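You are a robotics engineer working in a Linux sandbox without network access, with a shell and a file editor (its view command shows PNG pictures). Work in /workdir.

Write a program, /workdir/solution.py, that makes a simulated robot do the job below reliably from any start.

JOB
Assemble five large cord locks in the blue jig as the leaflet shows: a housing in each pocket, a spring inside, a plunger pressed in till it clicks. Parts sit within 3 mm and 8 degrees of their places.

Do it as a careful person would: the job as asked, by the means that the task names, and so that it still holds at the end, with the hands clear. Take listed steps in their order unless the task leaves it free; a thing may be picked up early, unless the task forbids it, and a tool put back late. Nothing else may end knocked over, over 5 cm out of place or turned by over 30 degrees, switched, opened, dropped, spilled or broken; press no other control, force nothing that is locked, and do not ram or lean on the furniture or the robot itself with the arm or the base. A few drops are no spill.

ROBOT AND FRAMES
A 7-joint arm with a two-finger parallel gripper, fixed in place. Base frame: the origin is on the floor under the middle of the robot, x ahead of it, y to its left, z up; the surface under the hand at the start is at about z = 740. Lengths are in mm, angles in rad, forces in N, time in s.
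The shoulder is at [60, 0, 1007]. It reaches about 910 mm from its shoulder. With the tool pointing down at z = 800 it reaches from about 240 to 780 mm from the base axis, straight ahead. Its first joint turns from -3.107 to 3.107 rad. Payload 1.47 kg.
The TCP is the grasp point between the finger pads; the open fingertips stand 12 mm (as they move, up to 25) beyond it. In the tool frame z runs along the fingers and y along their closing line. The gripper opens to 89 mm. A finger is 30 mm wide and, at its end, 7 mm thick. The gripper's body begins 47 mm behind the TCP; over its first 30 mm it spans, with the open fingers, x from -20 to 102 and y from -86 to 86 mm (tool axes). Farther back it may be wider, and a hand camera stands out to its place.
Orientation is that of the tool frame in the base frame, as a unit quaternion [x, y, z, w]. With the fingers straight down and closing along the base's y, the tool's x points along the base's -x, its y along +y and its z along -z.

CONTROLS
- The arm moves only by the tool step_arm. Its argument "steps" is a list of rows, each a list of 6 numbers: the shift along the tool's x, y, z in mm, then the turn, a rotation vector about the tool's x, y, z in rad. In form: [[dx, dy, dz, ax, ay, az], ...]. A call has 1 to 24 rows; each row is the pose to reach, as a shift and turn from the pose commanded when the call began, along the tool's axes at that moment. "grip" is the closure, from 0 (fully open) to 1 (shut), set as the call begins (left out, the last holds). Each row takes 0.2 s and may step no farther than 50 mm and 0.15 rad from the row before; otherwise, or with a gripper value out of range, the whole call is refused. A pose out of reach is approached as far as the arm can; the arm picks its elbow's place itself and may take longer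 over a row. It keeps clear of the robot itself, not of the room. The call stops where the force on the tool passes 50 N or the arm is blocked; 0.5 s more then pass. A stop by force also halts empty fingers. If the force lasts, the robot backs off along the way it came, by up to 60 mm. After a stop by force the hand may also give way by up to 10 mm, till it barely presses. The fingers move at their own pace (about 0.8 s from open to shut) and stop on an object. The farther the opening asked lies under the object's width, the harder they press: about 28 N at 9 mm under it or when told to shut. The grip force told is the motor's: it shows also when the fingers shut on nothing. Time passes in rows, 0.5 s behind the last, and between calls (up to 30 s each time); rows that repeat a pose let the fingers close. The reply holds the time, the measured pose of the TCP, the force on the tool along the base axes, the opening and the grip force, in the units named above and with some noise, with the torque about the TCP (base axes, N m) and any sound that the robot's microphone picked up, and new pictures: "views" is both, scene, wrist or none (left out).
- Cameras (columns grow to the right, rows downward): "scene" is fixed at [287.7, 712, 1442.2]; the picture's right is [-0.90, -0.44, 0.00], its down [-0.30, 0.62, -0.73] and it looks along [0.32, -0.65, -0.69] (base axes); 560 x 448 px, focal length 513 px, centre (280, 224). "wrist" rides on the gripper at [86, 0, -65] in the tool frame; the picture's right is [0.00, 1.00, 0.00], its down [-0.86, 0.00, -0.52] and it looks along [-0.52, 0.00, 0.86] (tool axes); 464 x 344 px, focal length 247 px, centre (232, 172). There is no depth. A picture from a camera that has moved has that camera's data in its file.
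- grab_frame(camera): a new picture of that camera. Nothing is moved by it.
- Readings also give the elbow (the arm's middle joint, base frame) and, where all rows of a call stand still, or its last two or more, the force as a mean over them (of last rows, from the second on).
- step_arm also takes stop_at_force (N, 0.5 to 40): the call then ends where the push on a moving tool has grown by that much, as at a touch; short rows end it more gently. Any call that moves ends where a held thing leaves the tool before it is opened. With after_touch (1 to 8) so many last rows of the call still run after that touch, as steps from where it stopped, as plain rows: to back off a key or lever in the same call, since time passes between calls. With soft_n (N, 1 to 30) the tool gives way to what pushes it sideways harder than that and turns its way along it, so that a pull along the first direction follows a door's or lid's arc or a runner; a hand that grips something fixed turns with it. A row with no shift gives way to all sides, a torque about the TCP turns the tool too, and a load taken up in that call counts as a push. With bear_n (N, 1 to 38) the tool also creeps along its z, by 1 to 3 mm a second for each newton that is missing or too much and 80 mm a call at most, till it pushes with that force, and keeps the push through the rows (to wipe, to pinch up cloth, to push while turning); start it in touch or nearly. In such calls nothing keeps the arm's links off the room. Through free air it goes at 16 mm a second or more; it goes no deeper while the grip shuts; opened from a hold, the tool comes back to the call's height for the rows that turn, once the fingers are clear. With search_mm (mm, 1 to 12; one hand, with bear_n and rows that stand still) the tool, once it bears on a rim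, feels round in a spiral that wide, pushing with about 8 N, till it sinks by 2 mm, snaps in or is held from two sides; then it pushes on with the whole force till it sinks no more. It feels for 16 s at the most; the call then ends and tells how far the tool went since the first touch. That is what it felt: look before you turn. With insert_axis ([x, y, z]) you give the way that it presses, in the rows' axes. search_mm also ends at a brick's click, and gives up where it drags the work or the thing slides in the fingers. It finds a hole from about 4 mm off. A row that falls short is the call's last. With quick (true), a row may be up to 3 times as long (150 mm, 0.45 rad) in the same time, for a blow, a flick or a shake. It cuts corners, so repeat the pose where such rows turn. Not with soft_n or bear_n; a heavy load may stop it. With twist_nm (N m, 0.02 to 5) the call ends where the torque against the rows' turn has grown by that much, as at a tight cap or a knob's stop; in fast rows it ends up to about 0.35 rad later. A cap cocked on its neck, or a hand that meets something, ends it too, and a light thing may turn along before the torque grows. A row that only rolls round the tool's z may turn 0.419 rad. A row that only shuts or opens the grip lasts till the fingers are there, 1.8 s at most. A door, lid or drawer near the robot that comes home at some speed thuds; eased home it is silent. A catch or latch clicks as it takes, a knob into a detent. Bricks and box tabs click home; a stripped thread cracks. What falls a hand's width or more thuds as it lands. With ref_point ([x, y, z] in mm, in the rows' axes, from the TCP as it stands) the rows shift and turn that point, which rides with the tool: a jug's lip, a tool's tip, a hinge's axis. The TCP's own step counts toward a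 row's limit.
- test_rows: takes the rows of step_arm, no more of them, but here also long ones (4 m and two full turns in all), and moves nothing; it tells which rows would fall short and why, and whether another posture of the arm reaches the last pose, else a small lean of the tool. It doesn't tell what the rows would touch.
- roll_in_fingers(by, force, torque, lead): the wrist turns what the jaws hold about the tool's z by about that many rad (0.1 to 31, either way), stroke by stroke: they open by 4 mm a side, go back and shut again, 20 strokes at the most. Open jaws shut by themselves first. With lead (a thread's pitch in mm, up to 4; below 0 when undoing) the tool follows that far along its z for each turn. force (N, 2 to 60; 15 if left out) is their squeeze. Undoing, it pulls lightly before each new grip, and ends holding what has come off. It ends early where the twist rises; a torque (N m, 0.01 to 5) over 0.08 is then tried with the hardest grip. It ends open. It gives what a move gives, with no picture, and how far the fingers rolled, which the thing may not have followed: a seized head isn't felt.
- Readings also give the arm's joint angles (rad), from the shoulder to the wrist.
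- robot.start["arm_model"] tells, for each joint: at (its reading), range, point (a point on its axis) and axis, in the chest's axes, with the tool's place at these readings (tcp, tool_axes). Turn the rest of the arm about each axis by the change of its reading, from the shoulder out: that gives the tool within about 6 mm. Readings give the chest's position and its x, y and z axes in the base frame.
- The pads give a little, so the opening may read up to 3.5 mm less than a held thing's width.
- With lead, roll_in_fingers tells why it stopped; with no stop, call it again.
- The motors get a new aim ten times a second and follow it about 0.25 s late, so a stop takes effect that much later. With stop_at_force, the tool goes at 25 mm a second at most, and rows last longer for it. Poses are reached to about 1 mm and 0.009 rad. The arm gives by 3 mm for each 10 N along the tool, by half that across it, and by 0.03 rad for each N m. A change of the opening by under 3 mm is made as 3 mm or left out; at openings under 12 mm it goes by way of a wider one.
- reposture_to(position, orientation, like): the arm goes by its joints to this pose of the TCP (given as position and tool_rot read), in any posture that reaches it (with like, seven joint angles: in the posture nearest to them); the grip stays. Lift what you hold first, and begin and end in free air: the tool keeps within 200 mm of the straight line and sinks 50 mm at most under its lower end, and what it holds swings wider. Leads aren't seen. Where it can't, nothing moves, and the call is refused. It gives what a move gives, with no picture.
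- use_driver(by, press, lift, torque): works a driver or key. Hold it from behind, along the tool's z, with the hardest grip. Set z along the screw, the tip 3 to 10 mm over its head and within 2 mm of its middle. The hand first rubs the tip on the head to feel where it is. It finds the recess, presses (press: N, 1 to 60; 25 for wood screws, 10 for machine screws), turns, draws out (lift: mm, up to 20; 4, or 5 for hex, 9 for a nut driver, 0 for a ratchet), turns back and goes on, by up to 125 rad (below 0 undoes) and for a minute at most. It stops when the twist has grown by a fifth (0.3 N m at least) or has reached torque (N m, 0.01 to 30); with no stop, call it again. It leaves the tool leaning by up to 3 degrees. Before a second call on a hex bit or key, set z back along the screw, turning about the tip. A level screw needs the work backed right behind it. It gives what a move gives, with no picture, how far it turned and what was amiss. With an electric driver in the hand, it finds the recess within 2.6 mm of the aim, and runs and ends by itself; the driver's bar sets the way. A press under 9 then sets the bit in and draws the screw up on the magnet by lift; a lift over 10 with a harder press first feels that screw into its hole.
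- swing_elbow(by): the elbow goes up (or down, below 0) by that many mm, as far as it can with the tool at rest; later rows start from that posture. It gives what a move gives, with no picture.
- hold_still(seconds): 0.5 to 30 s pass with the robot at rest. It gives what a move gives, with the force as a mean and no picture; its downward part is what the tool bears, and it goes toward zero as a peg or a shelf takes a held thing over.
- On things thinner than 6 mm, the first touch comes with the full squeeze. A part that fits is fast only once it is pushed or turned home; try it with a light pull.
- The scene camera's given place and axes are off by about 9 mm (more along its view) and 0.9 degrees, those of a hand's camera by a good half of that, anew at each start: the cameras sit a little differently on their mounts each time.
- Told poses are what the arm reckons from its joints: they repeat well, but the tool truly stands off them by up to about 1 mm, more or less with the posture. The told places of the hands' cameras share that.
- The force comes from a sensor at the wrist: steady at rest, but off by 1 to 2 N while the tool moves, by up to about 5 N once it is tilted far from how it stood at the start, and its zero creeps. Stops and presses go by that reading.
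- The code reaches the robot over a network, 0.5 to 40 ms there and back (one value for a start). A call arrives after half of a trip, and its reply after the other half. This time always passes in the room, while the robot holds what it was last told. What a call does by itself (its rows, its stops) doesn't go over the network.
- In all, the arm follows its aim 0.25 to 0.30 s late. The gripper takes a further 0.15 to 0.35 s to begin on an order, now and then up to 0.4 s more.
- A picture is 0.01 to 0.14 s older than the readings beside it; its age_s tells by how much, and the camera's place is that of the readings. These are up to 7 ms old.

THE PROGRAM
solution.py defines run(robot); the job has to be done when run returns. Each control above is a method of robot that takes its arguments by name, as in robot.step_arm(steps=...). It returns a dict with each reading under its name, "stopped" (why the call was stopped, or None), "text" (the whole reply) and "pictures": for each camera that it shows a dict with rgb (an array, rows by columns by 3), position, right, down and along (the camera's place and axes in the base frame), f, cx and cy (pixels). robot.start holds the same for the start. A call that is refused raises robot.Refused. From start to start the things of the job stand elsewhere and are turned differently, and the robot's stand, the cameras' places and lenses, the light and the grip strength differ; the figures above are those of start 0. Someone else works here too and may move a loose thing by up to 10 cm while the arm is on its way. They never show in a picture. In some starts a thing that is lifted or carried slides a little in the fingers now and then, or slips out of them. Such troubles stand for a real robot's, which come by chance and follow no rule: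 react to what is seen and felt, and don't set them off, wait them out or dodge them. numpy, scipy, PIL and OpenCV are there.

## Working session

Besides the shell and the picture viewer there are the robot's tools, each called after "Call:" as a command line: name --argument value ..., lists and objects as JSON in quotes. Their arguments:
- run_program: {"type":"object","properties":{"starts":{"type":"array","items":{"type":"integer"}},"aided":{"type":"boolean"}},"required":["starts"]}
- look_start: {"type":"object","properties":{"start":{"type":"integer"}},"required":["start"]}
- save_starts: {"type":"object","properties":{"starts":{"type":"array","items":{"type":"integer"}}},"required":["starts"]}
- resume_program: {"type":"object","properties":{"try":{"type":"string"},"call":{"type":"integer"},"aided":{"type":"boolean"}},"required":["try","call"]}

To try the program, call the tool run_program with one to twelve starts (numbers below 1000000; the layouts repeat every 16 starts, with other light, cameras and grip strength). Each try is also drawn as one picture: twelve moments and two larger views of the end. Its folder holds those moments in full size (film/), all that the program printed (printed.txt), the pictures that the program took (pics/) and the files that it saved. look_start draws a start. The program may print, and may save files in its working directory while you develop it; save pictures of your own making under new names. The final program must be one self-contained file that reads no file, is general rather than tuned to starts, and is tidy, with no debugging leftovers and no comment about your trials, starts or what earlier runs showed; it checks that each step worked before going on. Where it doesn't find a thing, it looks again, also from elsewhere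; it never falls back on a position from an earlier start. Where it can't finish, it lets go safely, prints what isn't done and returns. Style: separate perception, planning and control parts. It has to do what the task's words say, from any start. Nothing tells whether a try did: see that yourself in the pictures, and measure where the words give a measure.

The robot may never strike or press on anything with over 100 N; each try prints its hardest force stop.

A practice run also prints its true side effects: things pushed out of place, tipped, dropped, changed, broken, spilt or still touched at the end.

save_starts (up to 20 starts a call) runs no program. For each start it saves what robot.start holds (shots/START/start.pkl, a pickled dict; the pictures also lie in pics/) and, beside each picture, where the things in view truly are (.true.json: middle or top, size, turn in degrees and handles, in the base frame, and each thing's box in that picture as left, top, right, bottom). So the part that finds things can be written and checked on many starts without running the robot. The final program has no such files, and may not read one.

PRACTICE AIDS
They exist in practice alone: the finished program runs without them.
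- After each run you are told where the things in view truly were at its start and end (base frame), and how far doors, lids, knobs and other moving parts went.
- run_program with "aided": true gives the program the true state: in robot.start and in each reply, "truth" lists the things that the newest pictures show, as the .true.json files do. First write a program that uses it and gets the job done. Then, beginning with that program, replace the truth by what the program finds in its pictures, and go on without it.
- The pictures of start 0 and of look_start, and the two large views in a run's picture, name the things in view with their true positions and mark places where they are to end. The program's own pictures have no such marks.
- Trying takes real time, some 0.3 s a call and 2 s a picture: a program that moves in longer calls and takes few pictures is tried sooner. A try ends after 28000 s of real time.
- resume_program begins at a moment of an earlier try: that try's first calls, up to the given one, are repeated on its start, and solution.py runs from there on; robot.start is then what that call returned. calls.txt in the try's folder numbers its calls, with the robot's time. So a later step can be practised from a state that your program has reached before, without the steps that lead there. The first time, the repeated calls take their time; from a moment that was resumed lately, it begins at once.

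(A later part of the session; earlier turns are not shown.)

```bash
cd /workdir && cat src/28_world.py src/40_arm.py src/45_pilot.py src/50_handling.py
```

```text
# ======================================================================
# Perception: what is known of the bench
# ======================================================================

LIKELY = {HOUSING: 0.5, SPRING: 0.28, PLUNGER: 0.45}    # scores from which a fit counts as a part
SURE = {HOUSING: 0.7, SPRING: 0.45, PLUNGER: 0.7}
FLIGHT_LEVEL = 40                                        # above any loose part, wherever it may have got to


class Bench:
    """The jig, the things around it, the loose parts and the parts in their seats."""

    def __init__(self, jig, views):
        self.jig, self.ground = jig, jig_relief(jig)
        self.bars = add_bars(self.ground, views)
        self.loose = []
        self.counts = [0 for _ in POCKETS]               # how many of its three parts each pocket holds
        self.take_stock(views, 275)

    def take_stock(self, views, half_width):
        """Find all loose parts and obstacles anew, from views of the whole bench."""
        foot, slope = leaflet_foot(self.jig, views)
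        self.field = np.zeros(Relief.SHAPE, np.float32)
        corners = [(x, y) for x in (-half_width, half_width) for y in (-320, foot + slope * x - 3)]
        paint_hull(self.field, corners - Relief.CORNER, 1)
        self.loose = []
        self.notice(views, self.jig.p, 600)
        trusted = [part for part in self.parts()    # a doubtful one at the bench's sides may be something else
                   if part.score > SURE[part.kind] or abs(self.ground.into(part.pose.p)[0]) < 255]
        self.obstacles = other_things(self.ground, views, trusted, foot, slope)
        for bar, x in itertools.product(self.bars, POCKET_XS):
            self.obstacles.add(self.ground.into(bar(rectangle(x, 0, 4, 4))), PEG_HEIGHT)

    def parts(self, without=None):
        return [part for part in self.loose + self.seated() if part is not without]

    def seated(self, but=None):
        return [Part(kind, self.seat(kind, pocket), 1.0)
                for pocket in POCKETS if pocket != but for kind in KINDS[:self.counts[pocket]]]

    def seat(self, kind, pocket):
        return self.jig * Pose([POCKET_XS[pocket], 0, kind.seat])

    def on_jig(self, part):
        return bool(np.all(np.abs(self.ground.into(part.pose.p)[:2]) < np.array(JIG_SIZE[:2]) / 2))

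    def obstructed(self, pocket):
        """True if a loose part lies in or over the pocket."""
        return any(self.on_jig(part) and part.distance(self.seat(HOUSING, pocket).p) < 23 for part in self.loose)

    def nearest_pocket(self, part):
        return min(POCKETS, key=lambda pocket: part.distance(self.seat(HOUSING, pocket).p))

    def relief(self, without=None):
        return self.obstacles.with_parts(self.parts(without))

    def airspace(self):
        """The relief to keep above on the way from place to place."""
        return Relief(self.jig, np.maximum(self.relief().heights, FLIGHT_LEVEL))

    def forget(self, place, radius):
        self.loose = [part for part in self.loose if part.distance(place) > radius]

    def notice(self, views, place, radius, least=LIKELY):
        """Add the parts that the views show near this place and that weren't known."""
        region = np.zeros(Relief.SHAPE, np.float32)
        cv2.circle(region, tuple(int(v) for v in self.ground.into(place)[:2] - Relief.CORNER), radius, 1, -1)
        found = Finder(views, self.ground, self.parts()).search(KINDS[min(self.counts):], region * self.field)
        empty = [self.seat(HOUSING, pocket).p for pocket in POCKETS if not self.counts[pocket]]    # these hide much
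        found = [part for part in found
                 if part.score > least[part.kind] * (0.65 if any(part.distance(seat) < 12 for seat in empty) else 1)
                 and all(other.distance(part.pose.p) > 8 for other in self.parts())]
        for part in found:
            pocket = self.nearest_pocket(part)
            seat = self.seat(HOUSING, pocket)
            if part.kind is HOUSING and part.pose.R[2, 2] > 0.99 and np.linalg.norm(part.pose.p - seat.p) < 3:
                self.counts[pocket] = 1
            else:
                self.loose.append(part)
        return found

    def in_sight(self, part, view):
        return Clues(view, self.ground, self.parts(part)).sight(part.vertices) > 0.4

    def confirm(self, part, views, turned=True):
        """Fit a known part to new views; False if it doesn't show in them.
        With `turned` it may have been turned or shifted a little since it was last seen."""
        finder = Finder(views, self.ground, self.parts(part))
        fit = finder.refine(part, finder.clues, reaches=(5, 3, 2))
        if turned:
            fit = finder.improve(fit, finder.clues)
            if fit.score < SURE[part.kind]:
                alike = [kind for kind in KINDS[min(self.counts):] if (kind is SPRING) == (part.kind is SPRING)]
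                fit = max(filter(None, [fit, finder.identify(alike or [part.kind], part.pose.p)]), key=lambda p: p.score)
        log("   confirm", part.kind.name, part.pose.gap(fit.pose), fit.score, fit.detail)
        shown = fit.score > 0.6 * LIKELY[fit.kind]
        if shown:
            part.kind, part.pose, part.score = fit.kind, fit.pose, fit.score
        return shown

    def count_in(self, pocket, view):
        """How many parts a view from straight above shows to be seated in the pocket."""
        seat, finder = self.seat(HOUSING, pocket), Finder([view], self.ground, self.loose + self.seated(but=pocket))
        fit = finder.refine(Part(HOUSING, seat), finder.clues)
        edged = sum((np.abs(rim.errors(fit.pose)) < 1).sum() / max(rim.asked, 1) for rim in finder.clues[0].rims(fit, 2))
        blue = sample(view.blue, view.project(seat(box(range(-10, 11), range(-6, 7), (18,))))).mean()
        mouth = sample(view.value, view.project(seat(box(np.linspace(-5, 5, 15), np.linspace(-2.8, 2.8, 9), (24,)))))
        darkest, usual, brightest = np.percentile(mouth, (3, 50, 97))
        shine, offset = spring_ring(view, self.seat(SPRING, pocket))
        log("   seat", pocket, seat.gap(fit.pose)[:2], "rim", edged, "blue", blue, "ring", shine, offset, "mouth", darkest, usual, brightest)
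        if blue > 0.4 or edged < 0.55 or fit.distance(seat.p) > 2.5:
            return self.counts[pocket] if blue <= 0.4 and self.obstructed(pocket) else 0
        if shine > 0.15 or brightest > 0.9:
            return 2
        return 3 if darkest > 0.45 * usual and self.counts[pocket] >= 2 else 1


def spring_ring(view, seat):
    """How far the brightest ring near a spring's seat outshines its middle, and how far it is off."""
    centres = box(np.arange(-3, 3.1, 0.3), np.arange(-1.8, 1.9, 0.3), (8,))
    around = loft([(0, 3.9, 3.9)], count=24)
    ring, middle = (sample(view.value, view.project(seat(centres[:, None] + k * around))) for k in (1, 0.3))
    shine = np.percentile(ring, 35, axis=1) - middle.mean(axis=1)
    return float(shine.max()), centres[shine.argmax(), :2]
# ======================================================================
# Control: the arm
# ======================================================================

class Trouble(Exception):
    """A step didn't work."""


class Blocked(Trouble):
    """A grasp didn't work, and isn't to be tried the same way again."""


class Missing(Trouble):
    """A part isn't where it was thought to be."""

    def __init__(self, place):
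        super().__init__("it is gone from its place")
        self.place = place


class Arm:
    """Straight moves, touches and grips; it keeps count of the commanded pose,
    from which the robot measures its rows."""

    def __init__(self, robot):
        self.robot = robot
        self.reading = robot.start
        self.aim = self.pose
        self.held = None             # the width of what the fingers hold

    @property
    def pose(self):
        return tool_pose(self.reading)

    @property
    def joints(self):
        return np.array(self.reading["joint angles"])

    @property
    def opening(self):
        return self.reading["opening"]

    @property
    def force(self):
        return np.array(self.reading["force"])

    @property
    def sounds(self):
        return str(self.reading.get("heard", ""))

    def check_hold(self):
        if self.held and (self.opening < 4 or "left the tool" in str(self.reading["stopped"])):
            self.held = None
            raise Trouble("it slipped out of the fingers")

    def rows(self, poses):
        steps = [self.aim.gap(pose) for pose in poses]
        return [[float(v) for v in np.r_[s[:3] @ self.aim.R, s[3:] @ self.aim.R]] for s in steps]

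    def run_rows(self, poses, **options):
        """Go through the poses; True if nothing stopped the tool on the way."""
        for k in range(0, len(poses), 24):
            part = poses[k:k + 24]
            start = self.aim
            self.reading = self.robot.step_arm(steps=self.rows(part), **options)
            self.aim = part[-1]
            miss = self.pose.gap(self.aim)
            if self.reading["stopped"] or np.linalg.norm(miss[:3]) > 12 or np.linalg.norm(miss[3:]) > 0.08:
                self.aim = self.pose
                way = part[-1].p - start.p
                if "row's line" in self.reading["text"] and np.linalg.norm(way) > 1:
                    way = unit(way)
                    self.aim = Pose(start.p + way * (way @ (self.pose.p - start.p)), start.R)
                log("stop", self.reading["stopped"], miss) if "as was asked" not in str(self.reading["stopped"]) else None
                self.check_hold()
                return False
            self.check_hold()
        return True

    def line(self, goal, mm=40.0, **options):
        return self.run_rows(between(self.aim, goal, mm, 0.13), **options)

    def settle(self, tolerance=0.5):
        """Take out what the readings still show between the tool and its aim."""
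        goal = self.aim
        for _ in range(4):
            miss = self.pose.gap(goal)
            if np.linalg.norm(miss[:2]) < tolerance and abs(miss[2]) < 1.5 * tolerance \
                    and np.linalg.norm(miss[3:]) < 0.008:
                break
            self.run_rows([goal.nudged(0.7 * miss)] * 2)
            self.aim = goal

    def feel(self, shift, force, mm=1.0):
        """Move by `shift` till the push has grown by `force`; True at a touch."""
        return not self.line(self.aim.shifted(shift), mm=mm, stop_at_force=force)

    def swing(self, goal, joints, trace=()):
        """Go by the joints or, if the robot won't, through the poses that this would `trace`;
        True if the tool got there."""
        quaternion = Rotation.from_matrix(goal.R).as_quat()
        try:
            self.reading = self.robot.reposture_to(
                position=goal.p.tolist(), orientation=quaternion.tolist(), like=joints.tolist())
        except self.robot.Refused:
            log("refused", self.joints, joints)
            stops = [self.aim, *trace[1:-1], goal]
            return bool(trace) and self.run_rows([pose for a, b in zip(stops, stops[1:]) for pose in between(a, b, 30, 0.12)])
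        arrived = not self.reading["stopped"] and np.linalg.norm(self.pose.p - goal.p) < 8
        self.aim = goal if arrived else self.pose
        self.check_hold()
        return arrived

    def shove(self, shift, rows=2):
        """Shift the aim against something that holds the tool back."""
        poses = [self.aim.shifted(shift * (k + 1) / rows) for k in range(rows)]
        self.reading = self.robot.step_arm(steps=self.rows(poses))
        self.aim = self.pose if self.reading["stopped"] else poses[-1]

    def open_to(self, width):
        self.held = None
        self.reading = self.robot.step_arm(steps=[[0] * 6], grip=float(np.clip(1 - width / FULL_OPENING, 0, 1)))

    def grip(self):
        """Shut the fingers; returns the width that they stop at."""
        self.open_to(0)
        self.held = self.opening if self.opening > 4 else None
        return self.opening

    def mean_force(self):
        self.reading = self.robot.hold_still(seconds=0.5)
        self.check_hold()
        return np.array(self.reading.get("mean force", self.force))


def between(start, goal, mm, rad):
    """Evenly spaced poses on the straight way from start (left out) to goal."""
    step = start.gap(goal)
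    count = max(1, math.ceil(np.linalg.norm(step[:3]) / mm), math.ceil(np.linalg.norm(step[3:]) / rad))
    return [start.nudged(step * k / count) for k in range(1, count + 1)]
# ======================================================================
# Control: going places and taking pictures
# ======================================================================

class Pilot:
    """Takes the hand to poses and viewpoints, over what is known of the bench."""

    def __init__(self, robot):
        self.robot, self.arm = robot, Arm(robot)
        self.kinematics = Kinematics(robot.start)
        self.router = Router(self.kinematics)
        self.camera = Camera(robot.start)

    def travel(self, goal, relief, cargo=None, then=None):
        """Go to the goal, in a posture that can go on to `then`; True if it got
        there. `cargo` has the points of a held thing in the tool frame."""
        arm = self.arm
        load = hand_points(arm.opening, 6)
        load = load if cargo is None else np.vstack([load, cargo])
        for lowest in (0, 0, 140, 240):
            legs = next(self.router.routes(arm.joints, arm.aim, goal, relief, load, then, lowest), None)
            if legs is None:
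                log("no route", arm.joints, arm.aim.p, goal.p)
                return False
            if all(self.fly(pose, joints) for pose, joints in legs) and np.linalg.norm(arm.pose.p - goal.p) < 3 \
                    and (then is None or self.kinematics.follow(arm.joints, goal, then)):
                return True
            log("again", arm.joints, arm.pose.p - goal.p)
        return False

    def fly(self, pose, joints):
        if joints is not None:
            return self.arm.swing(pose, joints, self.kinematics.trace(self.arm.joints, joints))
        return np.abs(self.arm.aim.gap(pose) * Kinematics.LEVER).max() < 0.05 or self.arm.line(pose)

    def picture(self):
        self.arm.run_rows([self.arm.aim], views="wrist")
        return View(self.arm.reading, self.camera)

    def look(self, target, eye, relief, **wishes):
        """A view of the target from about `eye`, or None."""
        pose = self.router.viewpoint(target, eye, relief, self.camera.mount, hand_points(self.arm.opening, 8), **wishes)
        return self.picture() if pose is not None and self.travel(pose, relief) else None
# ======================================================================
# Control: picking, placing and pressing
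# ======================================================================

TOUCH = 3.5                          # the force that counts as a touch
PROBES = [(0, 0), (0, -1.6), (0, 1.6), (1.7, 0), (-1.7, 0), (0, 0), (0, -3.2), (0, 3.2)]    # around a seat, in the jig's axes


class Handler:
    """The steps of handling one part. Each raises Trouble if it doesn't work."""

    def __init__(self, pilot, bench):
        self.pilot, self.arm, self.bench = pilot, pilot.arm, bench

    def go(self, goal, cargo=None, then=None):
        if not self.pilot.travel(goal, self.bench.airspace(), cargo, then):
            raise Trouble("no way there")

    def above(self, pose, points, height):
        """The pose raised till these points of the tool frame are that high over all that is near."""
        lack = height - self.bench.relief().headroom(pose(points), 10)
        return pose.shifted(UP * max(lack, 0.0))

    def hover(self, move):
        """Go over the part with the fingers set for it; returns the view from there."""
        self.arm.open_to(move.opening)
        self.go(self.above(move.pick, finger_points(move.opening), 14), then=move.pick)
        return self.pilot.picture()

    def pick(self, move):
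        arm, goal = self.arm, move.pick
        top = Pose([*goal.p[:2], arm.aim.p[2]], goal.R)
        arm.line(top)
        arm.settle()
        if arm.feel(goal.p - top.p, TOUCH, mm=2.0):
            short = arm.pose.p[2] - goal.p[2]
            log("pick touch", short)
            if short > 2.5:
                arm.line(top)
                raise Blocked("the fingers met something on the way down")
            arm.line(goal.shifted(UP * (short + 0.7)))
        arm.settle()
        taken_at = arm.pose
        width = arm.grip()
        log("grip", width, "miss", goal.gap(taken_at))
        fits = -4 < width - move.grip.width < 1.5 if move.grip.square else width > 5
        if not fits:
            arm.open_to(move.opening)
            arm.line(top)
            raise Blocked(f"the fingers closed to {width:.1f} mm")
        miss = goal.gap(taken_at).reshape(2, 3) @ goal.R * ((1, 0, 1), (0, 1, 0))    # the fingers take out the rest
        move.hold = move.hold * Pose(miss[0], rot(miss[1]))
        arm.line(top, mm=15.0)
        keep("lift", self.pilot.picture() and arm.reading, move)

    def carry(self, move):
        """Bring the held part over its target."""
        cargo = move.hold.inverse()(move.part.kind.vertices)
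        load = np.vstack([cargo, finger_points(move.opening)])
        over = self.above(move.place, load, 10)
        if move.target.exact:
            self.go(over.shifted(-30 * self.bench.jig.R[:, 1]), cargo, then=move.place)
            keep("hand", self.pilot.picture() and self.arm.reading, move)
            self.arm.line(over)
        else:
            self.go(over, cargo, then=move.place)

    def lower(self, move):
        """Let the part down till it touches; at a seat, try around it till it goes in."""
        arm, goal = self.arm, move.place
        entry = max(0.0, -self.bench.relief().headroom((goal * move.hold.inverse())(move.part.kind.vertices), 3))
        for probe in PROBES if move.target.exact else PROBES[:1]:
            start = goal.shifted(self.bench.jig.R @ (*probe, entry + 5))
            if not arm.feel(start.p - arm.aim.p, TOUCH, mm=2.5):
                arm.settle()
                arm.feel(-UP * (entry + 7), TOUCH)
            height = arm.pose.p[2] - goal.p[2]
            log("lower", probe, "at", self.bench.jig.R.T @ (arm.pose.p - goal.p), entry)
            if height < max(move.target.drop - move.drop + 2, 4.5):
                return
            arm.line(arm.aim.shifted(UP * max(entry + 5 - height, 3)), mm=5.0)
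            if height > entry + 3.5:
                break
        raise Trouble("it doesn't go in" if move.target.exact else "something is in the way")

    def let_go(self, move):
        """Open a little and rise straight up."""
        arm = self.arm
        arm.open_to(arm.held + 2 * RELEASE_GAP + 1)
        arm.line(arm.aim.shifted(UP * 12), mm=6.0)
        arm.line(arm.aim.shifted(UP * 25))

    def put_back(self, move):
        cargo = move.hold.inverse()(move.part.kind.vertices)
        self.go(self.above(move.pick, np.vstack([cargo, finger_points(move.opening)]), 10), cargo, then=move.pick)
        self.arm.feel(move.pick.p - self.arm.aim.p, TOUCH, mm=1.5)
        self.let_go(move)

    def drag(self, start, end):
        """Bear lightly on a part with the shut fingertips and draw it along."""
        arm = self.arm
        arm.open_to(0)
        self.go(self.above(start, finger_points(0), 10), then=start)
        arm.settle()
        touched = arm.feel(start.p - 3 * UP - arm.aim.p, TOUCH)
        log("drag touch", touched, arm.pose.p - start.p)
        if touched and arm.pose.p[2] < start.p[2] + 3:
            arm.shove(-0.8 * UP)
            arm.feel(end.p - start.p, 3 * TOUCH, mm=2.0)
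            log("dragged", arm.pose.p - end.p, arm.force)
        arm.line(arm.aim.shifted(UP * 35), mm=12.0)

    def press(self, pocket):
        """Push the plunger down with the shut fingertips; True if it clicked."""
        arm, jig = self.arm, self.bench.jig
        top = Pose(jig([POCKET_XS[pocket], 0, PLUNGER_TOP + finger_reach(0)]), hand_axes(heading(jig.R[:, 1])))
        arm.open_to(0)
        self.go(top.shifted(UP * 14), then=top)
        arm.settle()
        free = arm.mean_force()
        touched = arm.feel(-UP * 19, TOUCH)
        log("press touch", touched, arm.pose.p - top.p)
        clicked = False
        if touched and arm.pose.p[2] < top.p[2] + 8:
            start = arm.pose
            for _ in range(16):
                push, drift = arm.force - free, arm.pose.p - start.p
                if clicked or push[2] > 34 or drift[2] < -6:
                    break
                aside = np.clip(0.2 * push - 0.8 * drift, -1.5, 1.5) * (1, 1, 0)
                arm.shove(aside - UP * (3.5 if push[2] < 15 else 1.8))
                clicked = "snap" in arm.sounds or "click" in arm.sounds
                log("   push", arm.force - free, arm.pose.p - start.p, arm.sounds)
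            arm.shove(start.p - arm.aim.p, rows=3)
        arm.line(top.shifted(UP * 25), mm=12.0)
        return clicked
```

```bash
cd /workdir && cat src/32_grasps.py x_log.py x_chaos.py
```

```text
# ======================================================================
# Planning: grasps and places
# ======================================================================

TILTS = np.radians([0, 10, -10, 20, -20, 30, -30, 35, -35, 40, -40, 45, -45, 50, 55, 60])
FINGER_GAPS = ((5.0, 2, 0.0), (2.5, 1, 0.4), (2.0, 0, 0.9), (1.3, 0, 1.3))    # gap to the part, margin, cost
RELEASE_GAP = 3.5


class Target:
    """Where a part is to come to rest and how far above that it may be let go.
    An `exact` target, a seat in the jig, needs a firm and square grip."""

    def __init__(self, pose, drop, exact, cost=0.0):
        self.pose, self.drop, self.exact, self.cost = pose, drop, exact, cost


class Move:
    """One pick and place: `hold` is the tool's pose in the part's frame."""

    def __init__(self, part, grip, opening, hold, target, drop, cost):
        self.part, self.grip, self.opening, self.hold = part, grip, opening, hold
        self.target, self.drop, self.cost = target, drop, cost

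    @property
    def pick(self):
        return self.part.pose * self.hold

    @property
    def place(self):
        return self.target.pose.shifted(UP * self.drop) * self.hold


def spins(pose, count):
    return [pose * Pose(R=rot_z(2 * math.pi * k / count)) for k in range(count)]


def stances(part):
    """The frames that fit the part equally well and put different axes between the fingers."""
    if part.kind is not SPRING:
        return [part]
    axis = part.pose.R[:, 2] * (1 if part.pose.R[2, 2] >= 0 else -1)
    across = unit(np.cross(UP if axis[2] < 0.99 else [0, 1, 0], axis))
    level = Pose(part.pose.p, np.c_[across, np.cross(axis, across), axis])
    if axis[2] > 0.9:
        return [Part(SPRING, pose) for pose in spins(level, 24)[:12]]
    rolled = [Part(SPRING, level * Pose(R=rot_z(angle))) for angle in (0, 0.25, -0.25)]
    return rolled + [stance.end_for_end() for stance in rolled]


def skew_grips(part):
    """Grips on the ends or on opposite corners of a lying part: good enough to move it."""
    vertices, up, grips = part.kind.vertices, UP @ part.pose.R, []
    for angle in np.radians([0, 22, -22, 45, -45, 68, -68]) if part.lying else ():
        axis = unit(rot_z(angle) @ (part.pose.R[:, 2] * (1, 1, 0))) @ part.pose.R
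        along = vertices @ axis
        ends = [vertices[side * along > (side * along).max() - 0.5] for side in (-1, 1)]
        patches = [end.mean(axis=0) + np.linspace(-0.5, 0.5, 8)[:, None] * np.ptp(end @ up) * up for end in ends]
        grips.append(Grip(axis, round(float(np.ptp(along)), 1), patches, 0.2 + 0.3 * bool(angle), square=False))
    return grips


def lean_cost(R, outward):
    """What an orientation of the tool costs; infinite where the camera or one finger would hang low."""
    if abs(R[2, 1]) > 0.4 or R[2, 0] < -0.72 or R[2, 2] > -0.48:
        return math.inf
    return 0.5 * math.acos(min(1.0, -R[2, 2])) ** 2 + abs(R[2, 1]) + 0.01 * wrap(heading(R[:, 1]) + math.pi / 2 - outward) ** 4


def contact_quality(patch, places, R, reach):
    """For each place of the tool: how long the contact with the pads is, and what it costs.
    A contact counts only if it reaches some way in from the pads' edges."""
    local = (patch - places[:, None]) @ R
    from_side, from_tip = FINGER_HALF_WIDTH - np.abs(local[..., 0]), reach - local[..., 2]
    touching = (from_side > 2) & (from_tip > 0.7) & (local[..., 2] > -10)
    weights = touching / np.maximum(touching.sum(axis=1, keepdims=True), 1)
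    middles = np.einsum("np,npk->nk", weights, local)
    spans = np.sqrt(12 * np.einsum("np,npk->n", weights, (local - middles[:, None]) ** 2))
    spans *= np.minimum(from_side, from_tip).max(axis=1) > 2.1
    return spans, 2 * ramp(spans, 8, 0) ** 2 + 0.15 * ramp(touching.mean(axis=1), 0.7, 0) + 0.01 * np.abs(middles[:, 0])


class Approach:
    """A part, a grip and an orientation of the tool, with the places at which that clears the ground."""

    ALONG = np.arange(-24, 24.1, 2)

    def __init__(self, planner, part, grip, R):
        self.planner, self.part, self.grip, self.R = planner, part, grip, R
        self.near = Pose(part.pose.p - 22 * R[:, 2] + 8 * UP, R)
        self.cost = grip.cost + lean_cost(R, planner.kinematics.outward(part.pose.p)) + planner.setback(self.near)

    @cached_property
    def placings(self):
        """Rows of x, y, z, opening, length of contact and cost."""
        R, grip, reach = self.R, self.grip, finger_reach(self.grip.width)
        if not self.planner.kinematics.may_reach(self.near):
            return np.zeros((0, 6))
        level = unit(np.cross(R[:, 1], UP))
        upward, rows = np.cross(level, R[:, 1]), []
        for gap, margin, gap_cost in FINGER_GAPS:
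            openings = grip.width, grip.width + 2 * gap
            lowest = self.part.pose(grip.middle) - reach * R[:, 2] + self.ALONG[:, None] * level
            for _ in range(1 if upward[2] > 0.999 else 3):
                lowest -= self.planner.room(lowest, R, openings, margin)[:, None] * upward
            rises = np.tile(np.arange(0.0, 26), len(lowest))
            places = np.repeat(lowest, 26, axis=0) + rises[:, None] * upward
            within = (places + reach * R[:, 2] - self.part.pose.p) @ upward < 28
            contacts = np.array([contact_quality(self.part.pose(patch), places[within], R, reach) for patch in grip.patches])
            spans, costs = contacts[:, 0].min(axis=0), contacts[:, 1].max(axis=0)
            costs += gap_cost + 0.03 * ramp(rises[within], 3, 0)
            rows.append(np.c_[places[within], np.full(len(spans), openings[1]), spans, costs][spans > 2.5])
        return np.vstack(rows)

    def move_to(self, target):
        """The best move to that target, or None."""
        carry = target.pose * self.part.pose.inverse()
        rows = self.placings[self.placings[:, 4] > (5 if target.exact else 0)]
        if not len(rows) or not self.planner.kinematics.may_reach((carry * self.near).shifted(UP * target.drop)):
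            return None
        for cheapest in np.array_split(rows[rows[:, 5].argsort()], 1 + len(rows) // 300):
            room = self.planner.room(carry(cheapest[:, :3]), carry.R @ self.R, (self.grip.width + 2 * RELEASE_GAP,), 1)
            drops = np.maximum(0, -room)
            costs = cheapest[:, 5] + 0.015 * (drops - drops.min()) \
                + np.where(drops > target.drop, math.inf, 0.4 * ramp(target.drop - drops, 1.5, 0))
            k = costs.argmin()
            if costs[k] < math.inf:
                hold = self.part.pose.inverse() * Pose(cheapest[k, :3], self.R)
                return Move(self.part, self.grip, cheapest[k, 3], hold, target, drops[k], costs[k])
        return None


class GraspPlanner:
    """Finds the cheapest way to take a part to one of some targets in one grasp."""

    def __init__(self, kinematics, relief, failed=()):
        self.kinematics, self.relief = kinematics, relief
        self.failed = failed         # poses of the tool at which a grasp has failed
        self.postures, self.onward = {}, {}

    def setback(self, pose):
        """What it costs to try again where a try has failed."""
        return 1.5 * sum(np.linalg.norm(pose.p - other.p) < 35 and np.trace(pose.R.T @ other.R) > 2.87 for other in self.failed)

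    def posture_cost(self, pose):
        key = tuple(np.round(np.r_[pose.p / 8, pose.R.ravel() * 100]))
        if key not in self.postures:
            arm, cost = self.kinematics, math.inf
            joints = arm.posture(pose)
            if joints is not None and self.relief.headroom(arm.link_points(joints), 8) > 10 \
                    and arm.follow(joints, pose, pose.shifted(50 * UP)):
                cost = 0.3 * arm.awkwardness(joints) + (0 if arm.nimble(joints) else 1.5)
            self.postures[key] = cost
        return self.postures[key]

    def room(self, places, R, openings, margin):
        """How far the hand could sink from each place, with the fingers at any of these openings."""
        fingers = np.vstack([finger_points(opening, 3.0) for opening in openings]) @ R.T
        body = body_points(max(openings)) @ R.T
        fingers, body = (points[points[:, 2] < fingers[:, 2].min() + top] for points, top in ((fingers, 45), (body, 130)))
        return np.minimum(self.relief.headrooms(places, fingers, margin) - 1, self.relief.headrooms(places, body, 6) - 5)

    def approaches(self, part):
        found = []
        pairs = list(itertools.product(stances(part), part.kind.grips)) + [(part, grip) for grip in skew_grips(part)]
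        for (stance, grip), side in itertools.product(pairs, (1, -1)):
            closing = side * stance.pose.R @ grip.axis
            if abs(closing[2]) < 0.4:
                down = unit(closing * closing[2] - UP)
                upright = np.c_[np.cross(closing, down), closing, down]
                found += [Approach(self, stance, grip, upright @ rot_y(tilt)) for tilt in TILTS]
        return found

    def best_move(self, approaches, targets):
        options = [(approach.cost + target.cost + lean_cost(target.pose.R @ approach.part.pose.R.T @ approach.R,
                                                            self.kinematics.outward(target.pose.p)), approach, target)
                   for approach in approaches for target in targets if approach.grip.square or not target.exact]
        best, least, patience = None, math.inf, 60
        for cost, approach, target in sorted(options, key=lambda option: option[0]):
            if cost >= least - 0.2 or patience == 0:
                break
            move = approach.move_to(target)
            if move is not None and cost + move.cost < least:
                move.cost += cost + self.posture_cost(move.pick)
                if move.cost < least and move.cost + self.posture_cost(move.place) < least:
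                    move.cost += self.posture_cost(move.place)
                    best, least = move, move.cost
            patience -= move is not None and best is not None
        return best

    def onward_cost(self, part, *choices):
        """What it would cost to take the part from there to the first choice of targets that it can get to."""
        key = tuple(np.round(np.r_[part.pose.p, part.pose.R.ravel()], 2))
        if key not in self.onward:
            approaches = self.approaches(part)
            moves = filter(None, (self.best_move(approaches, targets) for targets in choices))
            self.onward[key] = next((move.cost for move in moves), math.inf)
        return self.onward[key]


def seat_targets(kind, seat):
    """A spring is best centred by the fingers along the housing's width, where the mouth doesn't guide it."""
    if kind is SPRING:
        return [Target(pose, kind.drop, True, cost) for pose, cost in zip(spins(seat, 4), (0, 0.2, 0, 0.2))]
    return [Target(pose, kind.drop, True) for pose in spins(seat, 2)]


def free_spots(relief, shoulder, count=2):
    """Places on the bare table in front of the jig, in easy reach and with room all round."""
    room = cv2.distanceTransform((relief.heights < 0.5).astype(np.uint8), cv2.DIST_L2, 5)
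    local = box(np.arange(-200, 201, 10), np.arange(-220, -59, 10), (0,))
    cells, places = (local[:, :2] - Relief.CORNER).astype(int), relief.frame(local)
    merit = np.minimum(room[cells[:, 1], cells[:, 0]], 70) - 0.03 * np.abs(local[:, 0]) \
        - 0.2 * np.abs(np.linalg.norm((places - shoulder)[:, :2], axis=1) - 450)
    spots = []
    for _ in range(count):
        spots.append(places[merit.argmax()])
        merit[np.linalg.norm(places - spots[-1], axis=1) < 70] = -math.inf
    return spots


def table_rests(kind):
    """The ways to set a part down: how it is let go, how it then comes to rest, and the cost.
    A spring that leans a little rights itself, and a plunger that leans tips over."""
    if kind is PLUNGER:
        return [(ON_FACE, ON_FACE, 0.0), (rot_x(0.8), ON_FACE, 0.4), (rot_x(math.pi - 0.8), ON_FACE, 0.4),
                (ON_EDGE, ON_EDGE, 0.6), (rot_y(0.8), ON_EDGE, 0.8)]
    if kind is SPRING:
        return [(UPRIGHT, UPRIGHT, 0.0), (rot_x(math.radians(10)), UPRIGHT, 0.2), (ON_FACE, ON_FACE, 0.3)]
    return [(UPRIGHT, UPRIGHT, 0.0), (ON_FACE, ON_FACE, 0.3), (ON_EDGE, ON_EDGE, 0.6)]


def table_targets(planner, part, seats, spot, may_stall):
    """For each way to set the part down at the spot, the targets, costed with the moves on to a seat:
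    straight there, or by way of a better rest. With `may_stall` also those from which no way on is seen."""
    kind, goals = part.kind, list(seats)
    for release, rest, cost in table_rests(kind):
        targets = []
        for turn in np.arange(2 if release is UPRIGHT else 8) * math.pi / 4:
            let_go, settled = (Pose(spot + UP * kind.lift(R), rot_z(planner.kinematics.outward(spot) + turn) @ R)
                               for R in (release, rest))
            onward = planner.onward_cost(Part(kind, settled), seats, goals) if seats else 0.0
            if onward < math.inf or may_stall:
                total = cost + 0.4 + min(onward, 5)
                targets += [Target(pose, 1.5, False, total) for pose in spins(let_go, 4 if kind is SPRING else 2)]
        goals += [target for target in targets if target.cost < 5]
        yield targets


def plan_move(planner, part, seat=None):
    """A move that takes the part to its seat, or else to a place on the table
    from which it can be taken there; without a seat, to any free place."""
    approaches = planner.approaches(part)
    if not any(len(approach.placings) for approach in approaches):
        return None
    seats = [] if seat is None else seat_targets(part.kind, seat)
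    moves = [planner.best_move(approaches, seats)]
    if moves[0] is not None and moves[0].cost < (1.25 if part.lying else 0.7):
        return moves[0]
    spots = free_spots(planner.relief, planner.kinematics.shoulder)
    for spot in spots:
        for targets in table_targets(planner, part, seats, spot, min(map(part.distance, spots)) > 10):
            moves.append(planner.best_move(approaches, targets))
            if moves[-1] is not None and moves[-1].cost - moves[-1].target.cost < 0.7 and moves[-1].cost < 5:
                break
        if any(move.cost < 5 for move in filter(None, moves[1:])):
            break
    return min(filter(None, moves), key=lambda move: move.cost, default=None)


def plan_drag(planner, part):
    """For a part that the fingers can't get around: the poses between which the
    shut fingertips, bearing on its top, draw it into the open. None if there are none."""
    relief, fingers = planner.relief, finger_points(0)
    bottom, top = part.vertices[:, 2].min(), np.r_[part.pose.p[:2], part.vertices[:, 2].max()]
    space = cv2.distanceTransform((relief.heights < 4.5).astype(np.uint8), cv2.DIST_L2, 5)
    ways = [np.arange(0, 31, 2)[:, None] * rot_z(angle)[:, 0] for angle in np.arange(24) * math.pi / 12]
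    ways = [way for way in ways if relief.under(top + way[2:], 2).max() < bottom + 3]
    spaces = [np.minimum(sample(space, relief.into(top + way)[:, :2] - Relief.CORNER), 30) for way in ways]
    options = []
    for yaw, tilt in itertools.product(np.arange(24) * math.pi / 12, np.radians([0, 20, -20, 40, -40, 50, 60])):
        R = hand_axes(yaw, tilt)
        heights = fingers @ R[2]
        start = Pose(top - R @ fingers[heights < heights.min() + 0.3].mean(axis=0), R)
        cost = lean_cost(R, planner.kinematics.outward(top)) + planner.setback(start)
        options += [(cost - 0.1 * along[-1], start, way) for way, along in zip(ways, spaces)
                    if along[-1] > along[0] + 4 and cost < math.inf]
    for _, start, way in sorted(options, key=lambda option: option[0]):
        if planner.room(start.p + way, start.R, (0,), 1).min() > 0.5 and planner.posture_cost(start) < 1:
            return start, start.shifted(way[-1])
    return None
import pickle,time,traceback,os
np.set_printoptions(suppress=True,linewidth=200,precision=2)
KEPT=[]; JOB=[]
def fmt(a):
    if isinstance(a,np.ndarray): return str(a.round(2).tolist()).replace(', ',',')
    if isinstance(a,(float,np.floating)): return f'{a:.2f}'
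    if isinstance(a,(list,tuple)): return '('+' '.join(fmt(b) for b in a)+')'
    return str(a)
class Cap(BaseException): pass
def log(*a):
    if JOB[0].arm.reading['time_s']>2300 and not JOB[1:]:
        JOB.append(1); raise Cap('time cap')
    with open('log.txt','a') as f: f.write(f"{JOB[0].arm.reading['time_s']:6.0f} "+' '.join(fmt(b) for b in a)+'\n')
_print=print
def print(*a):
    log(*a)
    if not str(a[0]).startswith('  '): _print(*a)
def pp(P): return (P.p,P.R)
def keep(tag,reading,what):
    r=dict(reading); r['tag']=tag
    if isinstance(what,Move): 
        r['what']=dict(kind=what.part.kind.name,part=pp(what.part.pose),hold=pp(what.hold),target=pp(what.target.pose),drop=what.drop)
        if r.get('truth'):
            P=what.part.pose if tag=='hover' else tool_pose(r)*what.hold.inverse()
            T=[t for t in r['truth'] if t['name']=='large '+what.part.kind.name]
            if T:
                t=min(T,key=lambda t:np.linalg.norm(t['centre']-P.p)); log('   truth',tag,t['centre']-P.p,'tool',(t['centre']-P.p)@tool_pose(r).R,'tilt',t.get('tilt'),'yaw',t.get('yaw'),'exp',math.degrees(math.acos(min(1,P.R[2,2]))))
    else: r['what']=what
    r['mount']=pp(JOB[0].pilot.camera.mount); r['jig']=pp(JOB[0].bench.jig); KEPT.append(r)
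def describe(m,k):
    if m is None: return 'NONE'
    d=lambda P:f"t{math.degrees(math.asin(P.R[2,0])):.0f} y{math.degrees(wrap(heading(np.cross(UP,P.R[:,1]))-k.outward(P.p))):.0f}"
    return f"{'SEAT' if m.target.exact else 'STAGE'} {'sq' if m.grip.square else 'SKEW'}{m.grip.width} gap{(m.opening-m.grip.width)/2:.1f} {d(m.pick)} -> {d(m.place)} tip{fmt(m.hold([0,0,24]).round())} drop{m.drop:.1f} cost{m.cost:.2f}"
_init=Job.__init__
def init(self,robot): _init(self,robot); JOB.append(self)
Job.__init__=init
TAPE=[]
class Tape:
    def __init__(s,r): s._r=r; s.start=r.start; s.Refused=r.Refused; TAPE.append(dict(r.start))
    def __getattr__(s,n):
        def f(**k):
            try: a=getattr(s._r,n)(**k)
            except s.Refused as e: TAPE.append((n,k,str(e))); raise
            TAPE.append((n,k,dict(a))); return a
        return f
_run=run
def run(robot):
    robot=Tape(robot)
    t0=time.time(); c0=time.process_time()
    try: _run(robot)
    except (Exception,Cap): _print(traceback.format_exc()[-900:])
    pickle.dump((KEPT,TAPE),open('kept.pkl','wb')); _print(f"sim {JOB[0].arm.reading['time_s']:.0f}s real {time.time()-t0:.0f}s cpu {time.process_time()-c0:.0f}s")
import random
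_carry=Handler.carry; SEEN=collections.Counter()
def carry(self,move):
    n=int(os.getcwd().split('start')[-1]); k=move.part.kind.name
    if n in CHAOS and move.target.exact:
        SEEN[k]+=1; rnd=random.Random(f'{n}{k}{SEEN[k]}{SALT}')
        if SEEN[k] in ((3,) if k=='housing' else (2,5)):
            cargo=move.hold.inverse()(move.part.kind.vertices); load=np.vstack([cargo,finger_points(move.opening)])
            over=self.above(move.place,load,10).shifted(self.bench.jig.R@(rnd.uniform(-35,35),rnd.uniform(-30,35),rnd.uniform(5,25)))
            if self.pilot.travel(over,self.bench.airspace(),cargo):
                self.arm.open_to(self.arm.held+8); self.pilot.picture(); P=(over*move.hold.inverse()).p
                T=[t for t in self.arm.reading.get('truth') or [] if t['name']=='large '+k]
                log('CHAOS from',self.bench.ground.into(P).round(),[(self.bench.ground.into(t['centre']).round(),t['tilt']) for t in T if np.linalg.norm((t['centre']-P)[:2])<90])
                raise Trouble('test drop')
    _carry(self,move)
Handler.carry=carry
CHAOS=(32,34,36,38); SALT=1
```

```bash
cd /workdir && cat src/22_jig.py src/24_bench.py
```

```text
# ======================================================================
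# Perception: the jig, and the camera's mounting
# ======================================================================

JIG_CORNERS = box(*[(-s / 2, s / 2) for s in JIG_SIZE[:2]], (0, JIG_SIZE[2]))
SMALL_TURNS = np.array([1, 1, 1, 0.01, 0.01, 0.01])   # fits count turns in hundredths of a rad


def spot_jig(view, shoulder):
    """The jig's frame, roughly, from one picture, or None. The frame stands on
    the table, with x along the jig and y away from the robot."""
    count, labels = cv2.connectedComponents(cv2.morphologyEx(view.blue, cv2.MORPH_CLOSE, disc(5)))
    best = None
    for label in range(1, count):
        uv = np.argwhere(labels == label)[:, ::-1]
        if len(uv) < 150 or np.any(uv == 0) or np.any(uv == np.array(view.size) - 1):
            continue
        points = view.on_plane(uv, TABLE_Z + 0.7 * JIG_SIZE[2])[:, :2]
        middle, sides, angle = cv2.minAreaRect(points.astype(np.float32))
        if 195 < max(sides) < 300 and 30 < min(sides) < 95 and np.linalg.norm(middle - shoulder[:2]) < 950:
            if best is None or len(uv) > best[0]:
                best = len(uv), middle, math.radians(angle + (90 if sides[0] < sides[1] else 0))
    if best is None:
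        return None
    frame = Pose([*best[1], TABLE_Z], rot_z(best[2]))
    return frame if frame.R[:, 1] @ (frame.p - shoulder) > 0 else frame * Pose(R=rot_z(math.pi))


def jig_edges(view, jig, reach, pockets):
    """Matches for the jig's outline, and for the far rims of the pockets."""
    points, normals = outline_points(view, [jig(JIG_CORNERS)], 5)
    uv = view.project(points)
    shown = (sample(view.unmasked, uv) > 0.99) & (sample(view.value, uv + 3 * normals) > 0.55)
    matches = [EdgeMatch(view, jig.inverse()(points[shown]), uv[shown], normals[shown], -view.blueness, reach, 0.06)]
    if pockets:
        eye, points, inward = jig.inverse()(view.pose.p), [], []
        for x in POCKET_XS:
            for axis, side in itertools.product((0, 1), (-1, 1)):
                normal, along = -side * np.eye(3)[axis], np.eye(3)[1 - axis] * POCKET_SIZE[1 - axis]
                rim = np.array([x, 0, JIG_SIZE[2] - POCKET_CHAMFER]) - normal * POCKET_SIZE[axis] / 2
                if unit(eye - rim) @ normal > 0.15:
                    points += [(rim + t * along, rim + (t + 0.01) * along) for t in np.linspace(-0.35, 0.35, 5)]
                    inward += [rim + normal] * 5
        if points:
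            points = np.array(points)
            uv, ahead = view.project(jig(points[:, 0])), view.project(jig(points[:, 1]))
            normals = unit(ahead - uv)[:, ::-1] * (-1, 1)
            normals *= np.sign(((view.project(jig(np.array(inward))) - uv) * normals).sum(axis=1))[:, None]
            shown = sample(view.unmasked, uv) > 0.99
            matches.append(EdgeMatch(view, points[shown, 0], uv[shown], normals[shown], -view.value, reach, 0.05))
    return matches


def finger_edges(view, reach):
    """Matches for the outline of the fingers' ends."""
    mount, ends = view.camera.mount, finger_pieces(view.opening)
    points, normals = outline_points(view, ends[:3] + ends[4:7], 2, mount)
    uv = view.project(points, mount)
    shown = (points[:, 2] > finger_reach(view.opening) - 25) & (sample(view.value, uv + 5 * normals) > 0.6)
    return EdgeMatch(view, points[shown], uv[shown], normals[shown], view.value, reach, 0.1)


def moved_level(pose, step):
    """The pose shifted by step[:3] and turned about the vertical by step[3] hundredths of a rad."""
    return pose.nudged(np.r_[step[:3], 0, 0, step[3] / 100])


def fit_blue(views, jig, camera):
    """A first fit of jig and camera to the extent of the blue blob in each view."""
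    ways = np.array([[math.cos(a), math.sin(a)] for a in np.arange(16) * math.pi / 8])
    extents = []
    for view in views:
        count, labels = cv2.connectedComponents(cv2.morphologyEx(view.blue, cv2.MORPH_CLOSE, disc(7)))
        guess = np.zeros(labels.shape, np.uint8)
        paint_hull(guess, view.project(jig(JIG_CORNERS)), 1)
        overlap = np.bincount(labels[guess > 0], minlength=count)[1:]
        if overlap.size and overlap.max() > 0.1 * guess.sum():
            uv = np.argwhere(labels == 1 + overlap.argmax())[:, ::-1]
            tips = uv[(uv @ ways.T).argmax(axis=0)]
            whole = np.all((tips > 4) & (tips < np.array(view.size) - 5), axis=1)
            extents.append((view, ways[whole], (tips * ways).sum(axis=1)[whole]))

    def errors(x):
        corners, mount = moved_level(jig, x[6:])(JIG_CORNERS), camera.mount.nudged(x[:6] * SMALL_TURNS)
        return np.concatenate([(view.project(corners, view.tool * mount) @ way.T).max(axis=0) - extent
                               for view, way, extent in extents])

    x = np.zeros(10)
    for spread in (30, 8, 2):
        x = solve(errors, x, spread, [0.4, 0.4, 0.4, 3, 3, 3, 0.01, 0.01, 0.7, 0.01])
    camera.mount = camera.mount.nudged(x[:6] * SMALL_TURNS)
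    return moved_level(jig, x[6:])


def calibrate(views, jig, camera):
    """Fits the camera's mounting and the jig's frame to views of the empty jig
    from several sides. Returns the frame and the share of edges that agree."""
    jig = fit_blue(views, jig, camera)
    for reach, with_fingers in ((5, False), (3, False), (6, True), (3, True), (2, True)):
        for view in views:
            view.__dict__.pop("unmasked", None)
        fixed = [match for view in views for match in jig_edges(view, jig, reach, pockets=reach < 5)]
        carried = [finger_edges(view, reach) for view in views if with_fingers]

        def errors(x):
            frame, mount = moved_level(jig, x[6:]), camera.mount.nudged(x[:6] * SMALL_TURNS)
            return np.concatenate([match.errors(frame, match.view.tool * mount) for match in fixed]
                                  + [match.errors(Pose(), mount) for match in carried])

        x = solve(errors, np.zeros(10), reach / 4)
        agreeing = np.sum(np.abs(errors(x)) < 1) / max(1, sum(match.asked for match in fixed + carried))
        jig, camera.mount = moved_level(jig, x[6:]), camera.mount.nudged(x[:6] * SMALL_TURNS)
    return jig, agreeing


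def jig_offset(view, jig):
    """How far the jig seems shifted as seen from this posture of the arm."""
    shift = np.zeros(3)
    for reach in (3, 2):
        matches = jig_edges(view, jig.shifted(shift), reach, pockets=True)
        shift = solve(lambda x: np.concatenate([m.errors(jig.shifted(x)) for m in matches]), shift, 1.0, 2.0)
    return np.clip(shift, -2, 2)
# ======================================================================
# Perception: the bench as a height map
# ======================================================================

class Relief:
    """Heights above the table in 1 mm cells, in the jig's frame."""

    CORNER = np.array([-480.0, -340.0])
    SHAPE = (680, 960)

    def __init__(self, frame, heights=None):
        self.frame, self.into = frame, frame.inverse()
        self.heights = np.zeros(self.SHAPE, np.float32) if heights is None else heights.copy()
        self.grown = {}

    def add(self, local_points, height):
        """Raise the cells under these points' hull to that height."""
        cover = np.zeros(self.SHAPE, np.float32)
        paint_hull(cover, local_points[:, :2] - self.CORNER, float(height))
        np.maximum(self.heights, cover, out=self.heights)
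        self.grown = {}

    def with_parts(self, parts):
        relief = Relief(self.frame, self.heights)
        for part in parts:
            points = self.into(part.vertices)
            top = points[:, 2].max()
            relief.add(points[points[:, 2] > top - 3], top)
            relief.add(points, max(top - 3, 0) if part.kind is HOUSING else top)
        return relief

    def lookup(self, x, y, margin):
        """The height at these coordinates of the frame, the highest within `margin`."""
        if margin not in self.grown:
            self.grown[margin] = cv2.dilate(self.heights, disc(2 * margin + 1))
        columns = np.clip(x + np.float32(0.5 - self.CORNER[0]), 0, self.SHAPE[1] - 1).astype(np.int32)
        rows = np.clip(y + np.float32(0.5 - self.CORNER[1]), 0, self.SHAPE[0] - 1).astype(np.int32)
        return self.grown[margin].take(rows * self.SHAPE[1] + columns)

    def under(self, points, margin=0):
        """The z of the ground under points of the base frame."""
        local = self.into(points)
        return self.frame.p[2] + self.lookup(local[..., 0], local[..., 1], margin)

    def headroom(self, points, margin=0):
        return float((points[:, 2] - self.under(points, margin)).min())

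    def headrooms(self, places, offsets, margin=0):
        """The headroom of one set of points at each of many places."""
        x, y, z = (place[:, None] + offset for place, offset in
                   zip(self.into(places).T.astype(np.float32), (offsets @ self.frame.R).T.astype(np.float32)))
        return (z - self.lookup(x, y, margin)).min(axis=1)

    def homography(self, view, height):
        return view.homography(self.frame([*self.CORNER, height]), *self.frame.R.T[:2])

    def flatten(self, view, image, height):
        """What the image shows of the level plane at that height, cell by cell."""
        return cv2.warpPerspective(image, self.homography(view, height), self.SHAPE[::-1],
                                   flags=cv2.INTER_LINEAR | cv2.WARP_INVERSE_MAP)

    def mosaic(self, views, images, weights, height):
        """The images' weighted mean on that plane, and the sum of the weights."""
        total, count = np.zeros((2, *self.SHAPE), np.float32)
        for view, image, weight in zip(views, images, weights):
            total += self.flatten(view, image * weight, height)
            count += self.flatten(view, weight, height)
        return total / np.maximum(count, 1e-3), count

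    def seen_from(self, view):
        """For each pixel, the height at which its ray meets the ground."""
        image = np.zeros(view.rgb.shape[:2], np.float32)
        for height in np.arange(0.0, self.heights.max() + 1, 2):
            solid = (self.heights >= max(height, 1)).astype(np.uint8)
            image[cv2.warpPerspective(solid, self.homography(view, height), view.size, flags=cv2.INTER_NEAREST) > 0] \
                = max(height, 1)
        return image


def rectangle(x, y, length, width, angle=0.0):
    return Pose([x, y, 0], rot_z(angle))(box((-length / 2, length / 2), (-width / 2, width / 2), (0,)))


def jig_relief(jig):
    relief = Relief(jig)
    relief.add(JIG_CORNERS, JIG_SIZE[2])
    for x in POCKET_XS:
        for grow, height in ((1.0, JIG_SIZE[2] - 1), (-1.0, POCKET_FLOOR)):
            corners = rectangle(x, 0, POCKET_SIZE[0] + grow, POCKET_SIZE[1] + grow)
            paint_hull(relief.heights, corners[:, :2] - relief.CORNER, height)
    for side in (-1, 1):             # the tabs that it is screwed down by
        relief.add(rectangle(side * (JIG_SIZE[0] / 2 + 11), 0, 22, 24), 2)
        relief.add(rectangle(side * (JIG_SIZE[0] / 2 + 11), 0, 8, 8), 4)
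    return relief


BAR_CORNERS = box(*[(-s / 2, s / 2) for s in BAR_SIZE[:2]], (0, BAR_SIZE[2]))


def add_bars(ground, views):
    """Finds the wooden bars by their colour and raises the ground under them."""
    wood, count = ground.mosaic(views, [ramp(v.redness, 0.06, 0.14) for v in views],
                                [v.unmasked for v in views], BAR_SIZE[2])
    solid = cv2.morphologyEx(((wood > 0.6) & (count > 0.5)).astype(np.uint8), cv2.MORPH_CLOSE, disc(3))
    for angle in np.radians(np.arange(-45, 46, 3)):
        stick = np.zeros((161, 161), np.uint8)
        paint_hull(stick, rectangle(80, 80, 150, 1, angle)[:, :2], 1)
        wood[cv2.morphologyEx(solid, cv2.MORPH_OPEN, stick) > 0] += 2
    count, labels = cv2.connectedComponents((wood > 2).astype(np.uint8))
    bars = []
    for label in range(1, count):
        middle, sides, angle = cv2.minAreaRect(np.argwhere(labels == label)[:, ::-1].astype(np.float32))
        if 200 < max(sides) < 260 and 18 < min(sides) < 42:
            angle = math.radians(angle + (90 if sides[0] < sides[1] else 0))
            bars.append(fit_bar(ground.frame * Pose([*(middle + ground.CORNER), 0], rot_z(angle)), views))
    for bar in bars:
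        ground.add(ground.into(bar(BAR_CORNERS)), BAR_SIZE[2])
    return bars


def fit_bar(bar, views):
    for reach in (6, 3):
        matches = []
        for view in views:
            points, normals = outline_points(view, [bar(BAR_CORNERS)], 6)
            shown = sample(view.unmasked, view.project(points)) > 0.99
            matches.append(EdgeMatch(view, bar.inverse()(points[shown]), view.project(points[shown]), normals[shown],
                                     -view.redness, reach, 0.04))
        step = solve(lambda x: np.concatenate([m.errors(moved_level(bar, x)) for m in matches]),
                     np.zeros(4), reach / 3, [0.1, 0.1, 100, 0.1])
        bar = moved_level(bar, step)
    return bar


def leaflet_foot(frame, views):
    """The line (y at x = 0, slope) where the leaflet meets the table: the
    strongest long step from shade to paper behind the work."""
    relief = Relief(frame)
    value, count = relief.mosaic(views, (v.colour[..., 2] for v in views), [v.unmasked for v in views], 0)
    seen = cv2.erode((count > 0.9).astype(np.float32), disc(7))
    rise = np.clip(cv2.Sobel(value, -1, 0, 1) * seen, 0, 0.5)
    offsets, slopes, xs = np.arange(170.0, 260), np.arange(-0.15, 0.151, 0.005), np.arange(-170.0, 171, 4)
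    ys = offsets[:, None, None] + slopes[:, None] * xs
    strength = np.percentile(sample(rise, np.stack(np.broadcast_arrays(xs, ys), axis=-1) - relief.CORNER), 30, axis=2)
    i, j = np.unravel_index(strength.argmax(), strength.shape)
    return (offsets[i], slopes[j]) if strength.max() > 0.1 else (185.0, 0.0)


def leaflet_wall(foot=185.0, slope=0.0):
    """The leaflets lean back behind the work; the hand keeps out of there."""
    y, x = np.indices(Relief.SHAPE, np.float32)
    behind = y + Relief.CORNER[1] - foot - slope * np.clip(x + Relief.CORNER[0], -230, 230)
    return np.clip(behind / 0.36, 0, 280).astype(np.float32)


def blind_heights():
    """What to allow for where the bench hasn't been seen."""
    beside_work = np.abs(np.arange(Relief.SHAPE[1]) + Relief.CORNER[0]) > 330
    return np.where(beside_work, TALL_THINGS, LOW_THINGS).astype(np.float32)


def blind_relief(frame):
    return Relief(frame, np.maximum(blind_heights(), leaflet_wall()))


def other_things(ground, views, parts, foot, slope):
    """The relief of everything but the parts. Whatever else shows on the bench
    is given a generous height, and so is what wasn't seen."""
    images = []
    for view in views:
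        known = (ground.seen_from(view) > 0).astype(np.uint8) | cover(view, parts)
        pixels = np.indices(known.shape)[::-1].reshape(2, -1).T
        x, y, _ = ground.into(view.on_plane(pixels, ground.frame.p[2])).T.reshape(3, *known.shape)
        paper = (np.abs(x) < 230) & (y > foot + slope * x - 3)
        images.append(view.stuff * (1 - cv2.dilate(known | paper, disc(7))))
    solid = np.zeros(Relief.SHAPE, np.uint8)
    for height in (12, 25):
        share, count = ground.mosaic(views, images, [view.unmasked for view in views], height)
        solid |= share > 0.7
    solid = cv2.morphologyEx(cv2.morphologyEx(solid, cv2.MORPH_CLOSE, disc(21)), cv2.MORPH_OPEN, disc(11))
    unknown = (count < 0.5) | (np.abs(np.arange(Relief.SHAPE[1]) + Relief.CORNER[0]) > 385)
    layers = [ground.heights, cv2.dilate(solid, disc(7)) * np.float32(LOW_THINGS), unknown * blind_heights(),
              leaflet_wall(foot, slope)]
    return Relief(ground.frame, np.maximum.reduce(layers))


def cover(view, parts):
    """1 where the parts lie in the picture."""
    mask = np.zeros(view.rgb.shape[:2], np.uint8)
    for part in parts:
        uv = view.project(part.vertices)
        if np.abs(uv - view.centre).max() < 2000:
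            paint_hull(mask, uv, 1)
    return mask
```

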